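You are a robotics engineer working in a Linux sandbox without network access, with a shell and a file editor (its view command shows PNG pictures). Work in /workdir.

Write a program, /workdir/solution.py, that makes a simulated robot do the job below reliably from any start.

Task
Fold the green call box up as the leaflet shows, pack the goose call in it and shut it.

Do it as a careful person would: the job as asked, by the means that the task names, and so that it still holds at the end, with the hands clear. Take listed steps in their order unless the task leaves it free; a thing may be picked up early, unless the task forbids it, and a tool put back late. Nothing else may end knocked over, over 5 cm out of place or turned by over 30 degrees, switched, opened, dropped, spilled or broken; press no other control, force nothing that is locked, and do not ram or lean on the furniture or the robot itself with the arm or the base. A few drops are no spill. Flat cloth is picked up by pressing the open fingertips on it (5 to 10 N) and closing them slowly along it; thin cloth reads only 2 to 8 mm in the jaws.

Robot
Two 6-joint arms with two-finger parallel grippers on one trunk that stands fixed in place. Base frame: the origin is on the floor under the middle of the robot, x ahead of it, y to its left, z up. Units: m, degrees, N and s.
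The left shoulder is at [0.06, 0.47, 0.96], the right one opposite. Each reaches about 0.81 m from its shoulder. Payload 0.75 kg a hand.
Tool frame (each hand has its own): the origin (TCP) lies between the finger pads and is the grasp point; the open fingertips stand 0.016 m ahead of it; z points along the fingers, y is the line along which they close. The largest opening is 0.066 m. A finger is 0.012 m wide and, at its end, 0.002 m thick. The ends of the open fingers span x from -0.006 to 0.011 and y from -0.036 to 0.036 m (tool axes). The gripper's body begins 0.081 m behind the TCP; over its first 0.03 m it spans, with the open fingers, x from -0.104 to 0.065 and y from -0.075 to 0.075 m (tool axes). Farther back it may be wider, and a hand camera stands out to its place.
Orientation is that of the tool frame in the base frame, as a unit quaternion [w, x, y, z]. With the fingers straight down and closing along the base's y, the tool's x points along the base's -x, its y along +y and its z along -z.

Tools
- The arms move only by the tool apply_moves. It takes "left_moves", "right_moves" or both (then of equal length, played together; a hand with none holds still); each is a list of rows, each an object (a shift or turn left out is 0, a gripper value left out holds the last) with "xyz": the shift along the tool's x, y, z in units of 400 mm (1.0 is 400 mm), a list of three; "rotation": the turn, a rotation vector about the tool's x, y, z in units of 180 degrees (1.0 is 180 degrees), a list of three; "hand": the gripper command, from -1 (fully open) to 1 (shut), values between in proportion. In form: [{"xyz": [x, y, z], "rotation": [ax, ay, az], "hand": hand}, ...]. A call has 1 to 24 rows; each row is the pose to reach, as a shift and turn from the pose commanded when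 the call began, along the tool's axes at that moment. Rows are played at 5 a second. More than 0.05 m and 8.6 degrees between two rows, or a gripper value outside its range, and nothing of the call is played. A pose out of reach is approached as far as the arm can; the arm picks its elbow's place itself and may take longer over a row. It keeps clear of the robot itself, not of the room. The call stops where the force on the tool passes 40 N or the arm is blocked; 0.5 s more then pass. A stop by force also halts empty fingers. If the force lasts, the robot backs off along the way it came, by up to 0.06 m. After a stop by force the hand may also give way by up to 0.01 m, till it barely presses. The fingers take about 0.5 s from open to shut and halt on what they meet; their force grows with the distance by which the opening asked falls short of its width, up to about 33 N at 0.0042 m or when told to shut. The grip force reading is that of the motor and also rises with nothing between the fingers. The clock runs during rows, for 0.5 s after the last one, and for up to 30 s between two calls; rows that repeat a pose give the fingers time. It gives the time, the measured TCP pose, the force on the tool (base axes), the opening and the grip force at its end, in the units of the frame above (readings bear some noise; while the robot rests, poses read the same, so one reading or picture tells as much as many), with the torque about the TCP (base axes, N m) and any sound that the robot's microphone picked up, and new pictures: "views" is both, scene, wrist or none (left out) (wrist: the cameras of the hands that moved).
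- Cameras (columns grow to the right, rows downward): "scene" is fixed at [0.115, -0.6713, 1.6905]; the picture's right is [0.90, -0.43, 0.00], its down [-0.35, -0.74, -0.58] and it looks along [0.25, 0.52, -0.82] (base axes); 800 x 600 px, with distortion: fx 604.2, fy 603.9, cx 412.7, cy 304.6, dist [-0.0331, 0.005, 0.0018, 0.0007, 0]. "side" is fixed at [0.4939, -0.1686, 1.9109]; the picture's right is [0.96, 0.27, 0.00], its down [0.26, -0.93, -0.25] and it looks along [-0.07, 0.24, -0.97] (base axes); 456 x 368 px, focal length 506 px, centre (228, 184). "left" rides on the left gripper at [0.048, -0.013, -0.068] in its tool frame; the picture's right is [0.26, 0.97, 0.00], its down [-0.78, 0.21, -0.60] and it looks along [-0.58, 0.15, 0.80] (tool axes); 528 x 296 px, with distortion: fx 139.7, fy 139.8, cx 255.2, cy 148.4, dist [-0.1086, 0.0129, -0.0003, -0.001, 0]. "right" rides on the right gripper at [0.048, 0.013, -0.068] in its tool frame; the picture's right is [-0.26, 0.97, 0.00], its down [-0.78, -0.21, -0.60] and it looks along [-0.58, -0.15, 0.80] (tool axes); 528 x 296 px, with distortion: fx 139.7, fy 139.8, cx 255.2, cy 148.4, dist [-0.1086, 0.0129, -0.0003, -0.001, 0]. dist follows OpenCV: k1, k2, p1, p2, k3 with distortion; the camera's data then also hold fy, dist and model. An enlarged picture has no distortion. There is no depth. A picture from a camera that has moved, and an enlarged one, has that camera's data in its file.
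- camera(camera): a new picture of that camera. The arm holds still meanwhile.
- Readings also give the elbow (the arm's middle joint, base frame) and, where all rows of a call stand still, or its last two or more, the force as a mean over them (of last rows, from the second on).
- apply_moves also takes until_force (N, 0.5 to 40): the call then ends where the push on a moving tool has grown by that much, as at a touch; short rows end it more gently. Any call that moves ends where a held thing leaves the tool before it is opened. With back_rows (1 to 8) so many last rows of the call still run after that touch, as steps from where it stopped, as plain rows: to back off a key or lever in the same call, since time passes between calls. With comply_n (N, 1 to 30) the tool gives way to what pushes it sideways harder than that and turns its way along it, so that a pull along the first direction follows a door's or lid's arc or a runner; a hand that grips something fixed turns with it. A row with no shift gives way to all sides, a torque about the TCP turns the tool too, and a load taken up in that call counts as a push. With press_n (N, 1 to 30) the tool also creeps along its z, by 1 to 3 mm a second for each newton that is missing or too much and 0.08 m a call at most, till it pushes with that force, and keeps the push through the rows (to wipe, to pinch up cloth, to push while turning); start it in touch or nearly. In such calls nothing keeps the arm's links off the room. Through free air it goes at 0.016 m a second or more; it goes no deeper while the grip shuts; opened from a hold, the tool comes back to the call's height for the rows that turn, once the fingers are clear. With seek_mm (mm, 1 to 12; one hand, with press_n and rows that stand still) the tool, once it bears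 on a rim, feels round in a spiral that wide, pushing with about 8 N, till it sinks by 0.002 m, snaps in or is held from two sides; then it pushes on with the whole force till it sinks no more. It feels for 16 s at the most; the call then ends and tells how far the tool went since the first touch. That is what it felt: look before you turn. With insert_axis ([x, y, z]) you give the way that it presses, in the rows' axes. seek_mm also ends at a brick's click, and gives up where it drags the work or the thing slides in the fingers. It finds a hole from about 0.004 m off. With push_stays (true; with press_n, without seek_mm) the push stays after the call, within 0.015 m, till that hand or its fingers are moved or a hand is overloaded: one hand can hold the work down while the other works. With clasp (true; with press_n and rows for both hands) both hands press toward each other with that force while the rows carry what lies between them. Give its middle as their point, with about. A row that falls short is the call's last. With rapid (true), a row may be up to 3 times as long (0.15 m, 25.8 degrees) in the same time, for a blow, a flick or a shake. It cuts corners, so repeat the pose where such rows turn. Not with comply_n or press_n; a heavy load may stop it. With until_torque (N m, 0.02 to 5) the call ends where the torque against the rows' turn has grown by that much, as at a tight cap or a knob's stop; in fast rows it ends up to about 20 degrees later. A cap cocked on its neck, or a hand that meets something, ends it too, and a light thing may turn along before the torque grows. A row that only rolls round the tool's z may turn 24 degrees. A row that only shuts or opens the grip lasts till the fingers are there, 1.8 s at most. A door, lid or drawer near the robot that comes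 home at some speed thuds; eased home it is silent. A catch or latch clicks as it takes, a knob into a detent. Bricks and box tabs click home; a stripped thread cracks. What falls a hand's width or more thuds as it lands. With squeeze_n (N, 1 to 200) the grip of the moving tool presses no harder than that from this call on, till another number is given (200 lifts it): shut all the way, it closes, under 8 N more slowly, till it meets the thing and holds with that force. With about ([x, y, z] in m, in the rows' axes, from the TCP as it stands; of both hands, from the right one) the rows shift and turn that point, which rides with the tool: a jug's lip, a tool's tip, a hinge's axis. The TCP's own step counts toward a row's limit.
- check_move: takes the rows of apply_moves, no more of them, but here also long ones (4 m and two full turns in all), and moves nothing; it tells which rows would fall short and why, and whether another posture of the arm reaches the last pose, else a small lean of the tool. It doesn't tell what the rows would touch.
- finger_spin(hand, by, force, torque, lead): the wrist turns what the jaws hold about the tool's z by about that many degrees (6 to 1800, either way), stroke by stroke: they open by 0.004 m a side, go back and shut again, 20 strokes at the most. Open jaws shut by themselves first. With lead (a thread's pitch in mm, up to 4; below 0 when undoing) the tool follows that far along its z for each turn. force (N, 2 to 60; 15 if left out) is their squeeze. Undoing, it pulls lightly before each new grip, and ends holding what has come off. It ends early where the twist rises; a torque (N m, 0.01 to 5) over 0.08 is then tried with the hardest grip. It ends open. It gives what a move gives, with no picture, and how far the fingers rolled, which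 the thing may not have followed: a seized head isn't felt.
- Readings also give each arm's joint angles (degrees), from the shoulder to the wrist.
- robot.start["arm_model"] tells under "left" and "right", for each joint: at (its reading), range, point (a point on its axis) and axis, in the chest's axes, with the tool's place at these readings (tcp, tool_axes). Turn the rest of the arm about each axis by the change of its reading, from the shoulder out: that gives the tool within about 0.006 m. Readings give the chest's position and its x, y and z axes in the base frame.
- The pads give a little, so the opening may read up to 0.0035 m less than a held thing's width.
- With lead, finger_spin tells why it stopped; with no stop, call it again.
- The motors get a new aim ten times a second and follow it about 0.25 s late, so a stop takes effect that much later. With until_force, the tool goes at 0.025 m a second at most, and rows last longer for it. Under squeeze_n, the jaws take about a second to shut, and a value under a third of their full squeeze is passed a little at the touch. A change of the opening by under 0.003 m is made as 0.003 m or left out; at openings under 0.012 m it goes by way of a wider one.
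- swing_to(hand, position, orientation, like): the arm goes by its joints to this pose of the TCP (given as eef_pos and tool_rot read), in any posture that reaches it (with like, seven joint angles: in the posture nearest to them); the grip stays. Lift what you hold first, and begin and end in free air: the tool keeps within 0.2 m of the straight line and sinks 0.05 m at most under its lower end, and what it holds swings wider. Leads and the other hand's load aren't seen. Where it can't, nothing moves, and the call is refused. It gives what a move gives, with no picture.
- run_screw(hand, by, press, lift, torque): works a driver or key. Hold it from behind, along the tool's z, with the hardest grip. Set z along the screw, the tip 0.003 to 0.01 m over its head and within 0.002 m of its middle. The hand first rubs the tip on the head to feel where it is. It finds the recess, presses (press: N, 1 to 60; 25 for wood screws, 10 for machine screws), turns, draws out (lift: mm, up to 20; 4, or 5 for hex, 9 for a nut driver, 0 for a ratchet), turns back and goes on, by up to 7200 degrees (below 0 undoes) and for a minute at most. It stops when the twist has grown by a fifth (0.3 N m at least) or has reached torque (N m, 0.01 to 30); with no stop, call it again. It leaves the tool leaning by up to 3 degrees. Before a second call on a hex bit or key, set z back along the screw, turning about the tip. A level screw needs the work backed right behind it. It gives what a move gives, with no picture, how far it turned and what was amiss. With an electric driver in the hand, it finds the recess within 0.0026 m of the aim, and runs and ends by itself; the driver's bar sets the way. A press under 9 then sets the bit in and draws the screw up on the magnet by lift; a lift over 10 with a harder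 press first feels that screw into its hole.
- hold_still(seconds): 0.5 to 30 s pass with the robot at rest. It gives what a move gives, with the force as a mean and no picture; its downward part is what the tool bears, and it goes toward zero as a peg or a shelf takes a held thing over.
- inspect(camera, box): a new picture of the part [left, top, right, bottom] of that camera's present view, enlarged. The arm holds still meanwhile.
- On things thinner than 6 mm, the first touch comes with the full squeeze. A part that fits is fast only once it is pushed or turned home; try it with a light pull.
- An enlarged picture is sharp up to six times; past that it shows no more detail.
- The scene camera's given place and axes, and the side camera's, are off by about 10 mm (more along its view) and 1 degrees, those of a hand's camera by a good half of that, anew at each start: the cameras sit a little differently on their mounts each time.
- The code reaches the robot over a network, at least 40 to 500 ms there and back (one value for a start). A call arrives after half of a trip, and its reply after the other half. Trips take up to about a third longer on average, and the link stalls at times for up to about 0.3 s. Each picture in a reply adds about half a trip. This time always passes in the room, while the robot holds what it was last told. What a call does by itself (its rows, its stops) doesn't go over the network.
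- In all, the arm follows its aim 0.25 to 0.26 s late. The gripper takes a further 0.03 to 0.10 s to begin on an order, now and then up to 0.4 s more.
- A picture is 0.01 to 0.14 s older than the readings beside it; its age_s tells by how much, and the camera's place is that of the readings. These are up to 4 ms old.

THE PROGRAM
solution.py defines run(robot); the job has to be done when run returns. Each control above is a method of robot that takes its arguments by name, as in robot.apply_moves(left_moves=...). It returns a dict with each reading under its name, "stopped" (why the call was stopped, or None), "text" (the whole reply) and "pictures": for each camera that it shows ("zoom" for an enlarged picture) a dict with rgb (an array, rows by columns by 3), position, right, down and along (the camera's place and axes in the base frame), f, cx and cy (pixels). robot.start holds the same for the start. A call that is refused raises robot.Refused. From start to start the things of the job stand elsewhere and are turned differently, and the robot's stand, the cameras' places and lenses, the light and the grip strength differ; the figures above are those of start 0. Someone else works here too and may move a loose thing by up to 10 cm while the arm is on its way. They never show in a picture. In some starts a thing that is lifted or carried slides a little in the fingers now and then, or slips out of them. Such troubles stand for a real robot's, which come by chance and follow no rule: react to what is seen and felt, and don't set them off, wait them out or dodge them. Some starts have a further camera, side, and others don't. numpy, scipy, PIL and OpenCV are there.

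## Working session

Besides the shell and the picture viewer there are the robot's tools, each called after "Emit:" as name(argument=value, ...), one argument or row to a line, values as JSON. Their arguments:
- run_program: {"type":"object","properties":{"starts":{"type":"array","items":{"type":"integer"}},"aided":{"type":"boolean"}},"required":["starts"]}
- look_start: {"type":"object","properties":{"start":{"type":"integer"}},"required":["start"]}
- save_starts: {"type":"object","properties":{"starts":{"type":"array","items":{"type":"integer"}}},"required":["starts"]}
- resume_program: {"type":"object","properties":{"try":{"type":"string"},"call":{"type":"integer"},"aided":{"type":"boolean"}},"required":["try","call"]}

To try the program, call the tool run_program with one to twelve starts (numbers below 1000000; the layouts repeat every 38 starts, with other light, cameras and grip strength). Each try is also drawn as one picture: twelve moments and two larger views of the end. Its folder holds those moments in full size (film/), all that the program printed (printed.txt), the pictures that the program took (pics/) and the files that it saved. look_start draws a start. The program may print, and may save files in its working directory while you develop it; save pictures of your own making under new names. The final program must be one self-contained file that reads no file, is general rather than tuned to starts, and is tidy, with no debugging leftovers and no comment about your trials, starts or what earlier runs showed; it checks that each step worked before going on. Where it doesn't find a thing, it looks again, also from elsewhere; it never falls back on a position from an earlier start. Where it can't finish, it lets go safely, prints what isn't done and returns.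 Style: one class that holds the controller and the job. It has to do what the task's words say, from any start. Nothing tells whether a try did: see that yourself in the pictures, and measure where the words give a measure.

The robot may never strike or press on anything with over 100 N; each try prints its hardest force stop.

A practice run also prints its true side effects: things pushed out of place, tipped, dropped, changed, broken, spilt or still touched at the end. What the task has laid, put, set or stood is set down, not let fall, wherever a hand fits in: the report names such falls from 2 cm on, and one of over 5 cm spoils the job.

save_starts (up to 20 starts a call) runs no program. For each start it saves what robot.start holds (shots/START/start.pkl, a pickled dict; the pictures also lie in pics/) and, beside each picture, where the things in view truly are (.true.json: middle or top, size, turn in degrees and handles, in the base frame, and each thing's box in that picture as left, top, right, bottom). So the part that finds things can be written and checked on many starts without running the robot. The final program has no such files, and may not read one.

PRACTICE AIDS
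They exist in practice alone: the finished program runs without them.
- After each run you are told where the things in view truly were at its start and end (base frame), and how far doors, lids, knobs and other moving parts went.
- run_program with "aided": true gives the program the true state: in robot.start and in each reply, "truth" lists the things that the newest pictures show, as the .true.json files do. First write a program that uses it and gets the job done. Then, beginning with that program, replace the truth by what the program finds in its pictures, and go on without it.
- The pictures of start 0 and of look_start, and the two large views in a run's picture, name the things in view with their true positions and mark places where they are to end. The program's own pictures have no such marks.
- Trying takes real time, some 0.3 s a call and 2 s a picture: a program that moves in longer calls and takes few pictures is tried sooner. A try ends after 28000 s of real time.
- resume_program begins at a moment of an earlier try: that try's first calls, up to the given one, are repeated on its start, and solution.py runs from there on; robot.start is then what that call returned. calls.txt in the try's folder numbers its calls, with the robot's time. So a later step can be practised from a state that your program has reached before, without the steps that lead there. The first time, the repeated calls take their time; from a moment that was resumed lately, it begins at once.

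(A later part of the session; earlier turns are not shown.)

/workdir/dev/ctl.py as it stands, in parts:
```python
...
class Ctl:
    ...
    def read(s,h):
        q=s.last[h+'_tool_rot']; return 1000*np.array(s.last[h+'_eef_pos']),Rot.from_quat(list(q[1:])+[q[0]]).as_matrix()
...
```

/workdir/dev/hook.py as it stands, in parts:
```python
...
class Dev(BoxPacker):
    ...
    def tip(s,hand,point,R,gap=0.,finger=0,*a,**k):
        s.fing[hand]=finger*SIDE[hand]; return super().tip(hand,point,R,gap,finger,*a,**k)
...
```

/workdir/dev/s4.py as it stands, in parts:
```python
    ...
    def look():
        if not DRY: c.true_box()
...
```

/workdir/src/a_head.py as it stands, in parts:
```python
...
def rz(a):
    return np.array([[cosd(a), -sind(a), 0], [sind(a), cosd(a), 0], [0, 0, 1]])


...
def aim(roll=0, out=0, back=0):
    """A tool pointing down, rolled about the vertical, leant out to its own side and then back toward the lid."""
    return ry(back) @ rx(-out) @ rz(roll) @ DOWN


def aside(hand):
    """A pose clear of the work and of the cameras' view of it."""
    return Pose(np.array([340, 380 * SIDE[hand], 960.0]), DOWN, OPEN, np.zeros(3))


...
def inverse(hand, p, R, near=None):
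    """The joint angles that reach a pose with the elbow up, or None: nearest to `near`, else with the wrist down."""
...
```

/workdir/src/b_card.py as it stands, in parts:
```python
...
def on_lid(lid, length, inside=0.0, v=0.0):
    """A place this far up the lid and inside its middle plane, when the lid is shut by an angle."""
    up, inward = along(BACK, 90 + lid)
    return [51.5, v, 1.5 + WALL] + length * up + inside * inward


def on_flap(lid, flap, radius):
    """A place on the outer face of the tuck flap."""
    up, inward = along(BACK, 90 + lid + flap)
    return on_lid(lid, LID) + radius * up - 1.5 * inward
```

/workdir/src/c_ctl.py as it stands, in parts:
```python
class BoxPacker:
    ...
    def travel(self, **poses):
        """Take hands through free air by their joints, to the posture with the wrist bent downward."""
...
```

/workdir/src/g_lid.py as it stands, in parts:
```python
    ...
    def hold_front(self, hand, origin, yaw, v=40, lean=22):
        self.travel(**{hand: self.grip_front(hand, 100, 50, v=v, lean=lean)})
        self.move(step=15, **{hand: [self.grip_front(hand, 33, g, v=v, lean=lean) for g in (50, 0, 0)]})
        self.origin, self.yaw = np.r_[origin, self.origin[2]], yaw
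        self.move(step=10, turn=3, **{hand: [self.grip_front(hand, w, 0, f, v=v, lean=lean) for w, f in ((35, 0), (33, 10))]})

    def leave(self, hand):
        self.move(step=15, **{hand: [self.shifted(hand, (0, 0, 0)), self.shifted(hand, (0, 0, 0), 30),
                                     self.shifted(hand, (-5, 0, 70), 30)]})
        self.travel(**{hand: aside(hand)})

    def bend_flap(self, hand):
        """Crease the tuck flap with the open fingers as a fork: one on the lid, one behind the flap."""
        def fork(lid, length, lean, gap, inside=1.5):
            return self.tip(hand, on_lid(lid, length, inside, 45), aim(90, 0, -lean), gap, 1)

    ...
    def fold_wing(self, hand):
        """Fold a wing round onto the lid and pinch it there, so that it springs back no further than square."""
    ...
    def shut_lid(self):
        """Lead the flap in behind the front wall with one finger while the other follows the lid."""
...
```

```bash
cd /workdir && cat dev/hook.py dev/mk.py dev/dry.py dev/o.sh dev/s4.py dev/s3.py
```

```text
# ------------------------------------------------------------------ development harness
import pickle, time, base64, zlib
_out=open('out.txt','w')
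def say(*a): print(*a,file=_out,flush=True)
def fmt(v,k=0): return '['+' '.join('%.*f'%(k,x) for x in v)+']'
SHORT={'front wall':'F','back wall':'B','lid':'Lid','tuck flap':'T'}
for _a in('left','right'):
    for _n,_k in(('front ear','fe'),('back ear','be'),('outer wall','o'),('wall top','t'),('inner wall','i'),('lid wing','w')): SHORT[_a+' '+_n]=_a[0].upper()+_k
def truth_of(r): return {t['name']:t for t in r.get('truth',[])}
class Dev(BoxPacker):
    SKIP=('robot','reply','log','marks','shown')
    def __init__(s,robot):
        super().__init__(robot); s.n=0; s.fing={}; s.log=[]; s.marks={}; s.shown={}; s.cams={k:{a:(b if a!='rgb' else b.shape) for a,b in v.items()} for k,v in robot.start.get('pictures',{}).items()}
        if STATE: s.__dict__.update(pickle.loads(zlib.decompress(base64.b64decode(STATE)))); s.goal={h:Pose(*g) for h,g in s.goal.items()}
    def mark(s,name):
        d={k:v for k,v in s.__dict__.items() if k not in s.SKIP}; d['goal']={h:tuple(g) for h,g in s.goal.items()}
        s.marks[name]=(s.n,pickle.dumps(d)); pickle.dump(s.marks,open('marks.pkl','wb')); say('==',name,'call',s.n,'t=%.0f'%s.reply['time'])
    def local(s,h):
        P=s.pose(h); return rz(s.yaw).T@(P.p+P.R@[2.5,s.fing.get(h,0)*s.goal[h].gap/2,16]-s.origin)*[1,SIDE[h],1]
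    def call(s,name,**k):
        r=super().call(name,**k); s.n+=1
        s.log.append((s.n,name,{a:b for a,b in k.items() if not a.endswith('moves')},{a:b for a,b in r.items() if a!='pictures'},dict(s.command),{h:tuple(g) for h,g in s.goal.items()}))
        if name in('apply_moves','hold_still','swing_to'):
            o='#%d'%s.n
            for h in HANDS:
                if h+'_moves' in k and s.origin is not None:
                    P=s.pose(h); g=s.goal[h]; e=rz(s.yaw).T@(P.p-g.p)*[1,SIDE[h],1]
                    o+=' %s%s e%s'%(h[0].upper(),fmt(s.local(h)),fmt(e))
                    if g.gap<12: o+=' g%.1f'%s.gap(h)
                    if np.linalg.norm(r[h+'_wrist_force'])>FMIN: o+=' F'+fmt(rz(s.yaw).T@r[h+'_wrist_force']*[1,SIDE[h],1])
            T=truth_of(r); now={SHORT[n[15:]]:round(t['now']) for n,t in sorted(T.items()) if 'now' in t}
            b=T.get('green call box')
            if b: now['box']=(*[round(1000*x) for x in b['centre']],round(b['yaw']+90))+((b['tilt'],) if b['tilt'] else ())
            b=T.get('goose call')
            if b: now['call']=(*[round(1000*x) for x in b['centre']],round(b['yaw']))+((b['tilt'],) if b['tilt'] else ())
            o+=' |'+''.join(' %s=%s'%(a,str(v).replace(' ','')) for a,v in now.items() if s.shown.get(a,0)!=v); s.shown.update(now)
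            extra=[l[:110] for l in r['text'].split('\n') if l and not l.startswith(('time','left','right','chest','stops so far'))]
            say(o,*[l[:170] for l in extra])
        return r
    def tip(s,hand,point,R,gap=0.,finger=0,*a,**k):
        s.fing[hand]=finger*SIDE[hand]; return super().tip(hand,point,R,gap,finger,*a,**k)
    def true_box(s):
        b=truth_of(s.reply)['green call box']; s.origin=np.array([1000*b['centre'][0],1000*b['centre'][1],740.]); s.yaw=b['yaw']+90
    def snap(s,cam='scene',size=520,at=(0,0,50)):
        if DRY: return
        c=s.cams[cam]; d=(s.origin+at)/1000-c['position']; z=d@c['along']
        u=c['cx']+c['f']*(d@c['right'])/z; v=c['cy']+c['f']*(d@c['down'])/z; w=c['f']*size/z/2000
        H,W=c['rgb'][:2]; hh=w*H/W; u=np.clip(u,w,W-w); v=np.clip(v,hh,H-hh)
        return s.call('inspect',camera=cam,box=[int(u-w),int(v-hh),int(u+w),int(v+hh)])
    def done(s): pickle.dump(s.log,open('log.pkl','wb'))
DRY=False; FMIN=20
import sys,pickle,base64,zlib,glob
# mk.py exp.py [run mark]: solution.py = src + harness + experiment
src=''.join(open(f).read() for f in sorted(glob.glob('src/*.py')) if 'z_' not in f)+open('dev/hook.py').read()
state=None;mark=None
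if len(sys.argv)>2:
    run=glob.glob('runs/'+sys.argv[2]+'*')[0]; mark=sys.argv[3]; n,d=pickle.load(open(run+'/marks.pkl','rb'))[mark]
    state=base64.b64encode(zlib.compress(d)).decode(); print('resume',run[5:],'call',n)
src+='STATE=%r\nMARK=%r\n'%(state,mark)
open('solution.py','w').write(src+open('dev/'+sys.argv[1]).read())
# dry run of solution.py on a kinematic stand-in: reach, joint limits, clearances to table, deck and the other hand
import sys,pickle,numpy as np,os
from scipy.spatial import cKDTree
start=pickle.load(open('shots/%s/start.pkl'%(sys.argv[1] if len(sys.argv)>1 else 8),'rb'))
import json; start['truth']=json.load(open('shots/%s/pics/000_scene.true.json'%(sys.argv[1] if len(sys.argv)>1 else 8)))['things']
src=open('solution.py').read(); os.makedirs('/tmp/dry',exist_ok=True); os.chdir('/tmp/dry'); G={}; exec(src,G); G['DRY']=True; G['say']=lambda *a:print(*a) if a[0]=='==' else None
globals().update({k:G[k] for k in 'forward inverse linkage turn_by Rotation LIMITS HANDS Dev'.split()})
def boxpts(x,y,z,d=8):
    g=np.stack(np.meshgrid(*[np.linspace(a,b,max(2,int(abs(b-a)/d)+1)) for a,b in(x,y,z)]),-1).reshape(-1,3); return g
def hand_pts(h,gap):
    P=[boxpts((-20,20),(-75,75),(-70,-95)),boxpts((20,35),(-40,40),(-90,-95)),boxpts((-30,25),(-28,28),(-95,-165)),boxpts((-104,-60),(-22,22),(-92,-130)),boxpts((-60,-30),(-15,15),(-110,-130)),
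       boxpts((45,65),np.array([-23,-3])*(1 if h=='left' else -1),(-68,-88)),boxpts((-35,35),(-35,35),(-165,-235),12)]
    F=[]
    for t in np.arange(8,88,6):
        w=min(6+.34*t,27); a=.09*t; b=min(2+.37*t,24)
        for s in(1,-1): F+=[[2.5+x,s*(gap/2+y),16-t] for x in(-w,0,w) for y in(a,b)]
    return np.vstack(P),np.array(F)
class Fake:
    class Refused(Exception): pass
    def __init__(s):
        s.start=start; s.t=0; s.n=0; s.q={h:np.delete(np.array(start[h+'_joint angles']),2) for h in HANDS}; s.gap={h:66. for h in HANDS}; s.dev=None
    def state(s):
        r=dict(stopped=None,text='',time=s.t,pictures={},truth=start['truth'])
        for h in HANDS:
            p,R=forward(h,s.q[h]); x=Rotation.from_matrix(R).as_quat()
            r.update({h+'_eef_pos':p/1000,h+'_tool_rot':[x[3],*x[:3]],h+'_joint angles':np.insert(s.q[h],2,0),h+'_finger_gap':max(s.gap[h],3)/1000,h+'_wrist_force':np.zeros(3),h+'_gripper_force':0})
        return r
    def hold_still(s,seconds): s.t+=seconds; s.n+=1; return s.state()
    def camera(s,**k): s.n+=1; return s.state()
    inspect=swing_to=camera
    def apply_moves(s,**k):
        s.n+=1; rows={h:k[h+'_moves'] for h in HANDS if h+'_moves' in k}; base={h:forward(h,s.q[h]) for h in rows}; worst={}
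        def note(key,v,lim):
            if v<lim: worst[key]=min(worst.get(key,1e9),v)
        N=len(next(iter(rows.values())))
        for i in range(N):
            for h in rows:
                r=rows[h][i]; p,R=base[h]; q=inverse(h,p+R@np.array(r['xyz'])*400,R@turn_by(np.array(r['rotation'])*180),s.q[h])
                if q is None: note(h+' unreachable',0,1); continue
                note(h+' jump',-np.abs(q-s.q[h]).max(),-20); s.q[h]=q; s.gap[h]=33*(1-r['hand'])
                m=np.minimum(q-LIMITS[0],LIMITS[1]-q); note('%s limit j%d'%(h,m.argmin()),m.min(),6); note(h+' singular',abs(q[4]),14)
            W={}
            for h in HANDS:
                q=s.q[h]+s.dev.offset[h]; p,R,pts,_=linkage(h,q); B,F=hand_pts(h,s.gap[h]); B=p+B@R.T; F=p+F@R.T; W[h]=np.vstack([B,F])
                if h in rows:
                    note(h+' table',B[:,2].min()-740,10); X=W[h]; note(h+' deck',np.maximum(X[:,0]-180,X[:,2]-835).min(),15)
            note('hands',cKDTree(W['left']).query(W['right'],distance_upper_bound=40)[0].min(),22)
        s.t+=.2*N+.7
        if worst: print('  #%d'%s.dev.n,{a:round(float(b)) for a,b in worst.items()})
        return s.state()
f=Fake(); init=Dev.__init__
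def init2(s,robot):
    init(s,robot); f.dev=s
    if G['STATE']:
        for h in HANDS: f.q[h]=inverse(h,*s.command[h],np.array([45,30,100,0,120,0.])); f.gap[h]=s.goal[h].gap
        s.reply=f.state()
Dev.__init__=init2; Dev.true_box=(lambda s,tb=Dev.true_box:tb(s) if s.origin is None else None)
G['run'](f); print('time %.0f calls %d'%(f.t,f.n))
#!/bin/bash
# show the newest run's log (from a mark on) and tile its zooms
d=$(ls -d runs/* | tail -1); echo $d; tail -n ${1:-200} $d/out.txt; grep -A12 Traceback $d/printed.txt
ls $d/pics/*zoom*.png >/dev/null 2>&1 && python3 dev/tile.py /tmp/t.png ${2:-2} ${3:-600} $d/pics/*zoom*.png
def run(robot):
    global FMIN; FMIN=14
    c=Dev(robot)
    def look():
        if not DRY: c.true_box()
    def turn():
        c.travel(left=Pose(np.array([350,420,950.]),DOWN,0.,np.zeros(3))); look(); c.turn_box(np.array([385,0,740.]),0)
    def pack():
        c.travel(left=aside('left')); t=truth_of(c.reply)['goose call']
        c.take_call(np.array(t['centre'])*1000,t['yaw']); look(); c.pack_call()
    steps=[('loose',c.loosen_flap),('front',c.fold_front),('walls',c.fold_back),('faced',turn),
      ('earsL',lambda:(look(),c.fold_ears('left'))),('earsR',lambda:(look(),c.fold_ears('right'))),
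      ('sideL',lambda:(look(),c.roll_side('left'))),('sideR',lambda:(look(),c.roll_side('right'))),
      ('packed',pack),('flap',lambda:(look(),c.hold_front('right',(390,0),0),c.bend_flap('left'))),('wingL',lambda:c.fold_wing('left')),
      ('wingR',lambda:(c.leave('right'),look(),c.hold_front('left',(375,30),0,15,14),c.fold_wing('right'),c.leave('left'))),('shut',lambda:(look(),c.shut_lid()))]
    names=['turned']+[n for n,_ in steps]
    for n,f in steps[names.index(MARK):]:
        f(); c.mark(n)
    c.done()
def wall(sign, r, a):
    n=np.array([-sign*sind(a),0,cosd(a)])
    return np.array([sign*(51.5+r*cosd(a)),0,1.5+r*sind(a)])-1.5*n, n
def moment(a): return .95*np.radians(min(a,14+.43*(a-14)))
def run(robot):
    global FMIN; FMIN=0
    c=Dev(robot)
    if not MARK:
        c.offset={'left':np.array([1.16,.55,-.64,-2.62,.07,.9]),'right':np.array([.42,.36,-.42,-1.25,-.12,-2.7])}
        for h in HANDS: c.take_over(h)
        c.true_box()
        for i in range(3):
            if abs(c.yaw-95)<6: break
            c.drag(np.array([335,50,740.]),95)
            if not DRY: c.true_box()
        c.mark('turned')
    H=aim(0,0,35); V=np.array([0,22,0])
    hold=lambda w,f=0:c.tip('left',(-10,-22,w),H,60,push=(0,0,-f))
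    for trial,(lean,Fr,top) in enumerate(((45,10,12),(45,15,12),(20,10,12),(20,15,12),(45,12,30))):
        R=aim(90,0,-lean)
        fin=lambda p,gap=50,push=(0,0,0):c.tip('right',p+V,R,gap,1,push)
        if trial==0:
            c.travel(left=hold(70),right=fin([-125,0,70]))
            c.move(left=[hold(12)],right=[fin([-125,0,10])])
            c.move(step=4,left=[hold(3,14)])
        else: c.move(right=[fin([-125,0,30]),fin([-125,0,10])])
        if not DRY: c.true_box()
        say('trial',lean,Fr)
        w=2*sind(lean)
        c.move(step=3,right=[fin([-120,0,w],push=(0,0,-2)),fin([-113,0,w],push=(2,0,-1)),fin([-112,0,w],push=(Fr/2,0,-2)),fin([-112,0,w],push=(Fr,0,-2))])
        P=[]
        for a in np.arange(0,top+1,3):
            p,n=wall(-1,60.5,a); P.append(fin(p+w*n,50,n*moment(a)/.06+Fr*np.array([cosd(a),0,-sind(a)])))
        c.move(right=P)
        c.move(right=[c.shifted('right',(-10,0,0))])
    c.done()
```

View /workdir/start0/pics/000_scene.png

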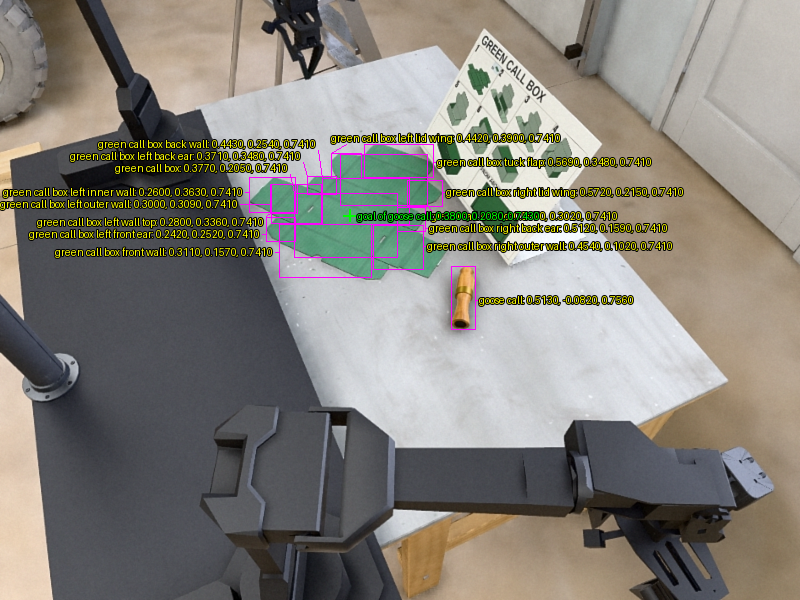

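```bash
cd /workdir && ls runs | tail -5 && ls runs/040_start8 runs/040_start8/pics && tail -30 runs/040_start8/out.txt | cut -c1-200; cat dev/tile.py; ls out pics | head -40
```

```text
036_start8
037_start8
038_start8
039_start8
040_start8
runs/040_start8:
calls.txt
film
film.png
log.pkl
marks.pkl
out.txt
pics
printed.txt
solution.py

runs/040_start8/pics:
172_zoom.json
172_zoom.png
195_zoom.json
195_zoom.png
#124 L[2 88 33] e[-2 -6 1] g8.2 F[13 -14 -8] | Li=111 Lo=90 Lt=69 Rbe=95 Rfe=98 Ro=1 box=(400,-5,742,-10,1)
#125 L[1 89 33] e[-2 -6 1] g8.8 F[13 -14 -7] | Rbe=94 box=(400,-4,742,-10,1)
#126 L[-1 90 16] e[-4 -5 -4] g9.5 | Li=99 Lt=81 Rbe=93 Rfe=97 box=(400,-4,741,-10) heard: click
#127 L[3 94 102] e[0 -1 2] | Li=98
#128 R[-11 123 111] e[-1 -2 1] g0.0 | Rbe=92
#129 L[-5 82 71] e[0 -0 -3] g0.0 |
#130 L[-6 82 63] e[-1 -0 -2] g0.0 F[-4 1 18] | Li=85 Lt=94
#131 L[-5 111 110] e[0 1 0] g0.0 F[11 -3 -8] | Ro=0 Rt=0 box=(397,2,741,-10)
== sideL call 132 t=347
#133 L[-50 39 100] e[1 -1 0] R[8 388 205] e[0 2 1] |
#134 L[-53 40 31] e[-1 0 -2] g1.9 | box=(396,2,741,-10)
#135 L[-52 40 33] e[-0 0 -1] g1.9 F[9 -13 -8] | F=90 box=(400,-1,744,10)
#136 R[4 267 70] e[1 2 0] g0.0 |
#137 L[-53 49 43] e[-1 0 -3] g1.9 F[7 -10 -7] R[8 251 25] e[5 -4 7] g0.0 F[-7 -1 14] | box=(399,2,763,10,13)
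#138 R[5 205 19] e[2 0 1] g0.0 | box=(399,3,763,10,13)
#139 L[-50 42 31] e[1 2 -2] g1.9 F[-0 3 14] | Ri=8 Ro=14 Rt=9 box=(402,2,742,11)
#140 R[2 119 102] e[-1 -2 0] | Ri=6 Ro=76 Rt=7
#141 R[5 56 82] e[2 2 1] | Ri=11 Ro=90 Rt=58
#142 R[4 55 52] e[1 2 -1] | Rbe=93 Ri=10 Rt=97
#143 R[4 63 38] e[1 1 1] | Ri=34 Rt=99 box=(402,2,741,11)
#144 R[3 75 26] e[-0 3 -1] | Rfe=94 Ri=60 box=(402,2,742,12)
#145 R[-1 95 29] e[-3 0 -3] g8.2 F[12 -12 -11] | B=90 Rbe=90 Rfe=90 Ri=111 Rt=69 box=(401,0,742,10)
#146 R[-1 95 29] e[-4 0 -3] g8.6 F[9 -9 -11] |
#147 R[-1 96 14] e[-4 1 -6] g9.2 | Ri=98 Rt=82 box=(401,0,741,10) heard: click
#148 R[4 95 102] e[1 0 2] | Ri=97 box=(401,0,742,10)
#149 R[-5 84 73] e[0 1 -1] g0.0 |
#150 R[-7 84 62] e[-2 2 -3] g0.0 F[-7 2 15] | Ri=85 Rt=94 box=(401,0,741,10)
#151 R[-4 111 110] e[1 1 -0] g0.0 F[12 -4 -9] | Rfe=89 box=(401,0,742,10)
#152 L[-52 40 100] e[-0 -0 0] | box=(401,0,741,10)
== sideR call 153 t=389
import sys,cv2,numpy as np
# tile.py out cols width files...
out,cols,w=sys.argv[1],int(sys.argv[2]),int(sys.argv[3]); ims=[]
gam=1.0; fs=sys.argv[4:]
if fs[0].startswith('g='): gam=float(fs[0][2:]); fs=fs[1:]
for f in fs:
    im=cv2.imread(f); h=int(im.shape[0]*w/im.shape[1]); im=cv2.resize(im,(w,h),interpolation=cv2.INTER_AREA if w<im.shape[1] else cv2.INTER_CUBIC)
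    im=(255*(im/255.)**gam).astype(np.uint8)
    cv2.putText(im,f.split('/')[-1][:-4],(3,14),0,.5,(0,0,255),1); ims.append(im)
H=max(i.shape[0] for i in ims); ims=[np.vstack([i,np.zeros((H-i.shape[0],w,3),np.uint8)]) for i in ims]
while len(ims)%cols: ims.append(np.zeros_like(ims[0]))
cv2.imwrite(out,np.vstack([np.hstack(ims[i:i+cols]) for i in range(0,len(ims),cols)]))
out:
a.png
l1.png
l2.png
l3.png
mont0.png
mont1.png
mont2.png
mont3.png
t.png

pics:
```

```bash
cd /workdir && python3 dev/tile.py /tmp/t.png 2 700 runs/040_start8/pics/*zoom.png; python3 - <<'E'
import pickle
s=pickle.load(open('shots/0/start.pkl','rb'))
print(s['text'][:3000])
E
```

```text
time: 0.0
left_eef_pos: [0.3617, 0.3088, 1.0758]
left_tool_rot: [-0.007, 0.001, 1.0, 0.004]
left_wrist_force: [-0.6, -0.4, 0.2]
left_torque: [-0.01, 0.0, 0.03]
left_finger_gap: 0.066
left_gripper_force: 0.1
left_joint angles: [28.1, -2.6, 0.0, 90.1, 0.0, 93.4, 27.9]
left_elbow: [0.1001, 0.4492, 1.2622]
right_eef_pos: [0.3887, -0.6231, 1.044]
right_tool_rot: [-0.013, 0.002, 1.0, 0.005]
right_wrist_force: [-0.4, 0.9, 0.8]
right_torque: [0.02, 0.03, -0.01]
right_finger_gap: 0.066
right_gripper_force: 0.1
right_joint angles: [-24.9, 1.8, 0.0, 90.9, -0.1, 88.9, -24.8]
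right_elbow: [0.122, -0.499, 1.258]
chest position: [0.0, -0.0, 0.96]
chest axes: [[1.0, 0.0, 0.0], [0.0, 1.0, 0.0], [0.0, 0.0, 1.0]]
```

View /tmp/t.png

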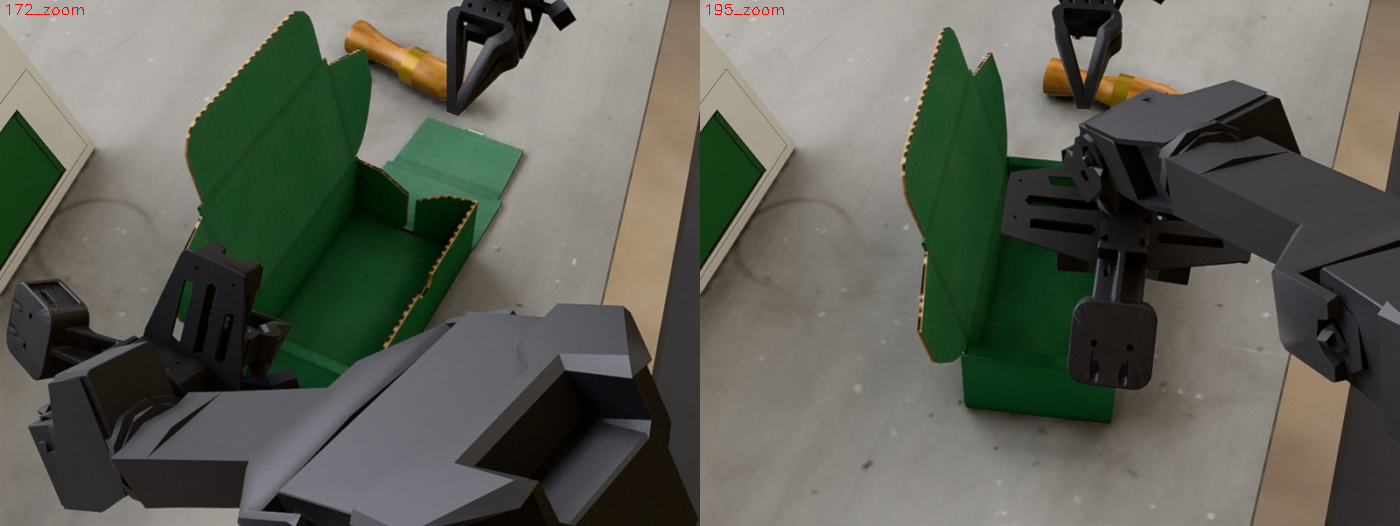

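```bash
cd /workdir && cat > /tmp/scan.py <<'E'
import numpy as np,glob
exec(''.join(open(f).read() for f in sorted(glob.glob('src/*.py'))))
class B(BoxPacker):
    def __init__(s): pass
b=B(); np.set_printoptions(precision=0,suppress=True,linewidth=200)
for yaw in (0,-15,15):
  for out in (0,25,45):
    for roll in (90,-90):
        b.origin=np.array([390,0,740.]); b.yaw=yaw; q=None; o=[]
        for lean in (30,45,60,75,88):
            P=b.tip('left',on_lid(-18,86,1.5,45),aim(roll,out,-lean),30,roll//90)
            q=inverse('left',P.p,P.R,q); o.append(q)
        print(yaw,out,roll,o[0],o[2],o[-1])
for o in ((375,30),(370,-30),(360,-60)):
  for yaw in (0,-15):
    b.origin=np.array([*o,740.]); b.yaw=yaw
    for R in (rz(-30) @ aim(-90, 55),rz(-20) @ aim(-90, 60)):
        P=b.tip('right', (57, 15, 40), R); P2=b.tip('left', on_flap(60,114, 32), aim(90, 10, 0), 60, 1)
        print(o,yaw,inverse('right',P.p,P.R),inverse('left',P2.p,P2.R))
E
python3 /tmp/scan.py
```

```text
0 0 90 [ 54.  39.  66. -28.  59. 155.] [ 62.  36.  86. -75.  52. 199.] [  66.   46.   90. -107.   72.  229.]
0 0 -90 [ 54.  40.  64. -28.  60. -25.] [ 62.  37.  84. -74.  53.  19.] [  66.   47.   89. -106.   72.   48.]
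0 25 90 [ 46.  28.  88.  -4.  25. 132.] [  53.   28.  105. -119.   26.  238.] [  57.   38.  109. -142.   61.  252.]
0 25 -90 [ 46.  29.  88.  -5.  26. -47.] [  54.   28.  104. -118.   26.   56.] [  58.   38.  109. -142.   61.   71.]
0 45 90 [38. 28. 97. 76. 20. 50.] [ 44.  28. 111. 169.  28. -60.] [ 47.  36. 114. 182.  59. -89.]
0 45 -90 [  39.   28.   97.   75.   20. -129.] [  44.   28.  110.  170.   28. -241.] [  47.   36.  114.  183.   59. -270.]
-15 0 90 [ 52.  40.  64. -22.  54. 137.] [ 59.  34.  90. -84.  37. 198.] [  62.   43.   97. -125.   62.  238.]
-15 0 -90 [ 53.  41.  62. -22.  54. -43.] [ 59.  35.  89. -83.  37.  18.] [  62.   44.   96. -124.   62.   58.]
-15 25 90 [43. 33. 80. 18. 31. 99.] [ 48.  29. 102.  16. -15.  90.] [ 50.  38. 108.  13. -56.  84.]
-15 25 -90 [ 44.  33.  79.  17.  31. -80.] [ 49.  29. 102.  19. -15. -92.] [ 51.  39. 108.  14. -56. -97.]
-15 45 90 [35. 36. 84. 65. 37. 51.] [ 38.  33. 101. 129.  31. -31.] [ 40.  39. 107. 156.  57. -75.]
-15 45 -90 [  36.   35.   84.   64.   36. -128.] [  39.   32.  101.  129.   31. -211.] [  40.   39.  107.  156.   57. -256.]
15 0 90 [ 55.  39.  66. -31.  67. 170.] [ 64.  40.  79. -67.  67. 202.] [ 68.  51.  81. -93.  84. 221.]
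15 0 -90 [ 55.  40.  65. -31.  68. -10.] [ 64.  41.  77. -67.  68.  21.] [ 68.  51.  79. -93.  84.  40.]
15 25 90 [ 50.  25.  94. -29.  28. 170.] [ 59.  28. 104. -97.  40. 228.] [  64.   40.  105. -120.   69.  241.]
15 25 -90 [ 50.  26.  93. -29.  29. -10.] [ 60.  29. 103. -96.  40.  47.] [  64.   40.  104. -120.   69.   61.]
15 45 90 [ 43.  22. 107. 114.   5.  24.] [ 51.  25. 115.  30. -33.  92.] [ 55.  35. 117.  28. -64.  79.]
15 45 -90 [  44.   22.  107.  107.    4. -149.] [ 52.  25. 115.  32. -33. -89.] [  56.   35.  116.   29.  -63. -102.]
(375, 30) 0 [  36.   65.   51.   59.   71. -108.] [ 53.  38.  77.   7.  57. 139.]
(375, 30) 0 [  36.   59.   65.   72.   62. -116.] [ 53.  38.  77.   7.  57. 139.]
(375, 30) -15 [  36.   53.   76.   71.   54. -116.] [ 52.  39.  75.   9.  60. 122.]
(375, 30) -15 [  37.   50.   86.   88.   47. -127.] [ 52.  39.  75.   9.  60. 122.]
(370, -30) 0 [  31.   57.   68.   60.   70. -119.] [ 57.  48.  59.   6.  65. 145.]
(370, -30) 0 [  30.   53.   79.   73.   63. -125.] [ 57.  48.  59.   6.  65. 145.]
(370, -30) -15 [  31.   48.   88.   73.   56. -125.] [ 56.  49.  56.   8.  68. 128.]
(370, -30) -15 [  31.   46.   97.   89.   51. -135.] [ 56.  49.  56.   8.  68. 128.]
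(360, -60) 0 [  29.   53.   77.   61.   70. -124.] [ 59.  53.  48.   5.  70. 148.]
(360, -60) 0 [  28.   50.   86.   73.   64. -130.] [ 59.  53.  48.   5.  70. 148.]
(360, -60) -15 [  28.   44.   95.   74.   56. -130.] [ 58.  55.  46.   8.  73. 132.]
(360, -60) -15 [  28.   43.  103.   90.   53. -140.] [ 58.  55.  46.   8.  73. 132.]
```

```bash
cd /workdir && python3 - <<'E'
import re
s=open('src/g_lid.py').read()
s=s.replace("on_lid(lid, length, inside, 45), aim(90, 0, -lean), gap, 1)","on_lid(lid, length, inside + 4, 25), aim(90, 45, -lean), gap, 1)")
open('src/g_lid.py','w').write(s)
s=open('dev/s4.py').read()
a=s.index("      ('packed',pack)"); b=s.index("    names=")
s=s[:a]+"""      ('wingR',lambda:(look(),c.hold_front('left',(390,10),11),c.fold_wing('right'),c.travel(right=aside('right')),c.leave('left'))),
      ('flap',lambda:(look(),c.hold_front('right',(375,-15),-15),c.bend_flap('left'))),
      ('wingL',lambda:(c.fold_wing('left'),c.travel(left=aside('left')),c.leave('right'))),
      ('packed',pack),('shut',lambda:(look(),c.shut_lid()))]
"""+s[b:]
s=s.replace("c.travel(left=aside('left')); t=truth_of","t=truth_of")
open('dev/s4.py','w').write(s)
E
python3 dev/mk.py s4.py 040 sideR && python3 dev/dry.py 8
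```

```text
resume 040_start8 call 153
== wingR call 166 t=32
  #172 {'left jump': -28}
== flap call 176 t=51
== wingL call 186 t=80
== packed call 193 t=96
  #195 {'hands': 18}
== tucked call 201 t=111
== shut call 208 t=141
time 141 calls 55
```

Emit:
resume_program(
  try="040_start8",
  call=153,
  aided=true,
)

```text
start 8: the program ran to its end; ended at 551 s after 67 calls; force stops 2, the hardest at 47 N; side effects: none; picture: runs/041_start8/film.png
truly, at the start (base frame, m): green call box middle [0.348, 0.035, 0.741], turned -90.0 degrees; goose call middle [0.434, -0.28, 0.756], turned -23.0 degrees; green call box inside top [0.352, 0.035, 0.743], turned -90.0 degrees; green call box left outer wall middle [0.348, 0.164, 0.741], turned to -0.0 degrees (shut 90.0, open 0.0); green call box left front ear middle [0.267, 0.153, 0.741], turned to -0.0 degrees (shut 90.0, open 0.0); green call box left wall top middle [0.348, 0.198, 0.741], turned to -0.0 degrees (shut 90.0, open 0.0); green call box left back ear middle [0.428, 0.152, 0.741], turned to 0.0 degrees (shut 90.0, open 0.0); green call box front wall middle [0.266, 0.035, 0.741], turned to 0.0 degrees (shut 90.0, open 0.0); green call box left inner wall middle [0.348, 0.231, 0.741], turned to -0.0 degrees (shut 90.0, open 0.0); green call box right inner wall middle [0.347, -0.161, 0.741], turned to -0.0 degrees (shut 90.0, open 0.0); green call box right wall top middle [0.347, -0.128, 0.741], turned to -0.0 degrees (shut 90.0, open 0.0); green call box back wall middle [0.43, 0.035, 0.741], turned to -0.0 degrees (shut 90.0, open 0.0); green call box right outer wall middle [0.347, -0.094, 0.741], turned to -0.0 degrees (shut 90.0, open 0.0); green call box right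 front ear middle [0.267, -0.082, 0.741], turned to -0.0 degrees (shut 90.0, open 0.0); green call box left lid wing middle [0.51, 0.144, 0.741], turned to 0.0 degrees (shut 90.0, open 0.0); green call box right back ear middle [0.428, -0.083, 0.741], turned to 0.0 degrees (shut 90.0, open 0.0)
truly, at the end (base frame, m): green call box middle [0.376, 0.211, 0.793], turned -167.0 degrees; goose call middle [0.425, -0.198, 0.756], turned -1.0 degrees; green call box inside top [0.376, 0.21, 0.789], turned -167.0 degrees; green call box front wall middle [0.383, 0.181, 0.844], turned to 90.9 degrees (shut 90.0, open 0.0); green call box right front ear middle [0.29, 0.162, 0.821], turned to 89.5 degrees (shut 90.0, open 0.0); green call box left front ear middle [0.475, 0.204, 0.821], turned to 90.0 degrees (shut 90.0, open 0.0); green call box right inner wall middle [0.294, 0.161, 0.793], turned to 84.5 degrees (shut 90.0, open 0.0); green call box left inner wall middle [0.472, 0.201, 0.793], turned to 86.2 degrees (shut 90.0, open 0.0); green call box right outer wall middle [0.287, 0.159, 0.793], turned to 89.6 degrees (shut 90.0, open 0.0); green call box left outer wall middle [0.479, 0.203, 0.793], turned to 89.6 degrees (shut 90.0, open 0.0); green call box right back ear middle [0.29, 0.162, 0.764], turned to 89.5 degrees (shut 90.0, open 0.0); green call box left back ear middle [0.475, 0.204, 0.764], turned to 90.0 degrees (shut 90.0, open 0.0); green call box back wall middle [0.383, 0.181, 0.742], turned to 90.3 degrees (shut 90.0, open 0.0); green call box right wall top middle [0.297, 0.131, 0.793], turned to 94.8 degrees (shut 90.0, open 0.0); green call box left wall top middle [0.482, 0.173, 0.793], turned to 93.1 degrees (shut 90.0, open 0.0); green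 call box lid middle [0.399, 0.108, 0.764], turned to 26.3 degrees (shut 90.0, open 0.0)
truly, parts that move: green call box left outer wall turns from 90 (shut) to 0 (open) degrees: -0 at the start, -0 to 90.8 on the way, 89.6 at the end; green call box left front ear turns from 90 (shut) to 0 (open) degrees: -0 at the start, -0 to 104.6 on the way, 90 at the end; green call box left wall top turns from 90 (shut) to 0 (open) degrees: -0 at the start, -0 to 98 on the way, 93.1 at the end; green call box left back ear turns from 90 (shut) to 0 (open) degrees: 0 at the start, 0 to 96.1 on the way, 90 at the end; green call box front wall turns from 90 (shut) to 0 (open) degrees: 0 at the start, 0 to 91.3 on the way, 90.9 at the end; green call box left inner wall turns from 90 (shut) to 0 (open) degrees: -0 at the start, -0 to 111.2 on the way, 86.2 at the end; green call box right inner wall turns from 90 (shut) to 0 (open) degrees: -0 at the start, -0 to 111.2 on the way, 84.5 at the end; green call box right wall top turns from 90 (shut) to 0 (open) degrees: -0 at the start, -0 to 99 on the way, 94.8 at the end
```

```bash
cd /workdir && dev/o.sh 100 3 520 | cut -c1-200
```

```text
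runs/041_start8
#154 L[-50 40 102] e[1 -0 2] | F=90 Lbe=90 Lfe=90 Li=85 Lo=90 Lt=94 Lid=-15 Rbe=90 Rfe=89 Ri=85 Ro=90 Rt=94 box=(401,0,741,10) call=(418,-244,756,-3,90)
#155 L[-52 42 31] e[0 2 -2] g1.9 | B=90 Rfe=90 Ri=86 box=(402,0,742,10)
#156 L[-50 40 31] e[1 0 -2] g1.9 F[4 -6 16] | box=(392,8,742,10)
#157 R[84 183 109] e[-1 1 -1] F[-17 1 4] |
#158 R[86 122 110] e[1 -1 -0] F[-17 2 5] |
#159 R[44 119 122] e[7 12 -1] F[19 -1 -9] | B=91 F=91 Lid=-7 Rw=21 box=(392,8,745,10,3)
#160 R[41 82 123] e[8 9 -1] | Lid=11 Rw=17 box=(392,8,744,10,3)
#161 R[57 59 118] e[4 5 -1] F[-12 6 5] | Lid=6 Rw=13
#162 |
#164 R[29 172 124] e[-1 2 -1] F[15 -1 -9] | F=90 Lid=2 Rw=7 box=(389,5,743,8,2)
#165 R[-119 341 204] e[1 1 -0] | box=(389,5,743,8,1)
#166 L[-55 41 104] e[1 1 1] | box=(389,5,741,8)
#167 L[19 374 203] e[-1 1 -1] |
== wingR call 167 t=425
#168 R[-53 38 101] e[-2 -2 0] |
#169 R[-54 39 31] e[-3 -1 -2] g1.9 | Lid=1 box=(385,5,742,8)
#170 R[-53 44 31] e[-1 3 -2] g1.9 F[1 -1 19] | box=(371,-18,741,-15)
#171 L[39 24 229] e[-2 -2 -2] | box=(371,-18,742,-15)
#172 L[75 30 146] e[3 5 -1] | Li=86 Lid=14 Rt=93 T=2
#173 L[81 31 148] e[5 6 3] F[15 -6 -5] | F=91 box=(371,-18,742,-15,1)
#174 L[87 35 155] e[11 10 10] | F=90 Lw=-4 Lid=17 box=(371,-18,741,-15)
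#175 L[91 36 169] e[15 11 23] F[1 3 19] | B=90 Lw=-22 T=6
#176 L[92 37 186] e[16 13 40] F[-9 10 33] | B=86 Lw=-27 Lid=22 Rbe=89 T=3
#178 L[98 39 188] e[87 18 14] F[-9 5 14] | B=88 Lw=-30 Lid=14 T=1 stopped in row 2 (left hand): the force on the tool passed its limit at 47 N (the readings are from after the 
#179 | B=90 Li=87 Lw=-24 Lid=10 Rbe=90 Ri=87 box=(371,-18,742,-15)
#180 | Lid=9
== flap call 180 t=448
#181 L[85 184 109] e[-0 2 -1] F[-20 -1 6] | B=89 Lfe=89 Lw=-14 Lt=92 Lid=1 Rbe=89 Rt=92 box=(373,-19,742,-15)
#182 L[85 123 109] e[-0 -1 -2] F[-20 2 6] | Lbe=89
#183 L[42 114 122] e[5 6 -1] F[20 -0 -7] | B=91 F=91 Lbe=90 Lw=9 Lid=6 Rbe=90 box=(371,-18,743,-15,1)
#184 L[39 78 124] e[5 5 0] | Lw=18 Lid=8 box=(370,-16,743,-14,1)
#185 L[55 58 117] e[2 4 -2] F[-15 4 4] | Lw=8 Lid=6
#186 | box=(370,-17,743,-14,1)
#188 L[31 172 124] e[0 2 -0] F[17 -1 -9] | F=90 Lw=2 Lid=4 box=(370,-17,742,-14)
#189 L[-128 339 204] e[2 -1 1] | Lfe=90
#190 R[-57 42 100] e[1 -1 -1] | box=(370,-17,741,-15)
#191 R[59 365 203] e[1 2 -1] | Lid=2 Rw=5 box=(371,-22,741,-12)
== wingL call 191 t=479
#192 R[101 209 96] e[1 -1 0] |
#193 R[99 210 5] e[-1 0 -1] g30.9 |
#194 R[100 208 138] e[-1 -2 2] g0.0 | call=(425,-198,756,-1,90) stopped in row 6 (right hand): the held thing left the tool; the commanded pose is now the measured one
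#195 |
#196 |
#197 R[-37 -1 120] e[-0 -1 0] g0.0 F[-3 15 0] | Lid=5 Rw=7 box=(313,101,741,-45)
#198 R[14 2 23] e[-1 2 -2] g0.0 | Li=86 Lw=-2 Lt=94 Lid=30 Ri=84 Rw=1 Rt=95 box=(362,210,793,-76,88)
#199 R[14 3 5] e[-0 3 -4] g0.0 | Lid=28 box=(363,211,793,-76,90)
#201 R[-47 -2 132] e[-1 -2 3] | Lid=27 box=(370,179,815,-77,118)
== packed call 201 t=499
#202 L[38 -2 224] e[0 -2 0] F[-11 -10 -3] R[102 125 84] e[2 -5 4] g0.0 F[-11 -6 -7] |
#203 L[56 -1 181] e[-2 -1 -4] R[56 14 42] e[-1 -1 2] g0.0 F[10 7 8] | Lid=26 box=(367,198,807,-78,105)
#204 L[16 -1 161] e[-4 -0 -9] | B=90
#205 L[-12 -4 136] e[0 -4 -8] |
#206 L[-23 -8 112] e[8 -8 -1] F[12 10 -2] | box=(367,198,806,-78,105)
#207 L[-18 -6 104] e[17 -7 13] F[2 2 19] | F=91 box=(367,198,807,-78,105)
#208 L[-19 -4 97] e[20 -5 21] F[0 2 27] | box=(368,198,807,-78,105)
#209 L[-19 -3 90] e[23 -5 24] F[6 3 17] |
== tucked call 210 t=516
#211 L[-56 0 118] e[-1 0 0] | box=(368,219,793,-78,90)
#212 L[-30 -1 126] e[-0 -1 1] |
#213 L[-22 7 109] e[8 6 45] | box=(376,211,793,-77,90) stopped in row 9 (left hand): the force on the tool passed its limit at 42 N (the readings are from after the 
#214 | box=(376,212,793,-77,90)
#215 | box=(376,211,793,-77,90)
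#216 |
#217 L[-30 2 111] e[-0 2 1] R[104 121 80] e[4 -9 -0] g0.0 F[-8 -8 -8] | Lt=93
#218 L[-204 13 203] e[-0 -0 -1] R[537 158 204] e[0 1 0] |
#219 |
== shut call 220 t=550
```

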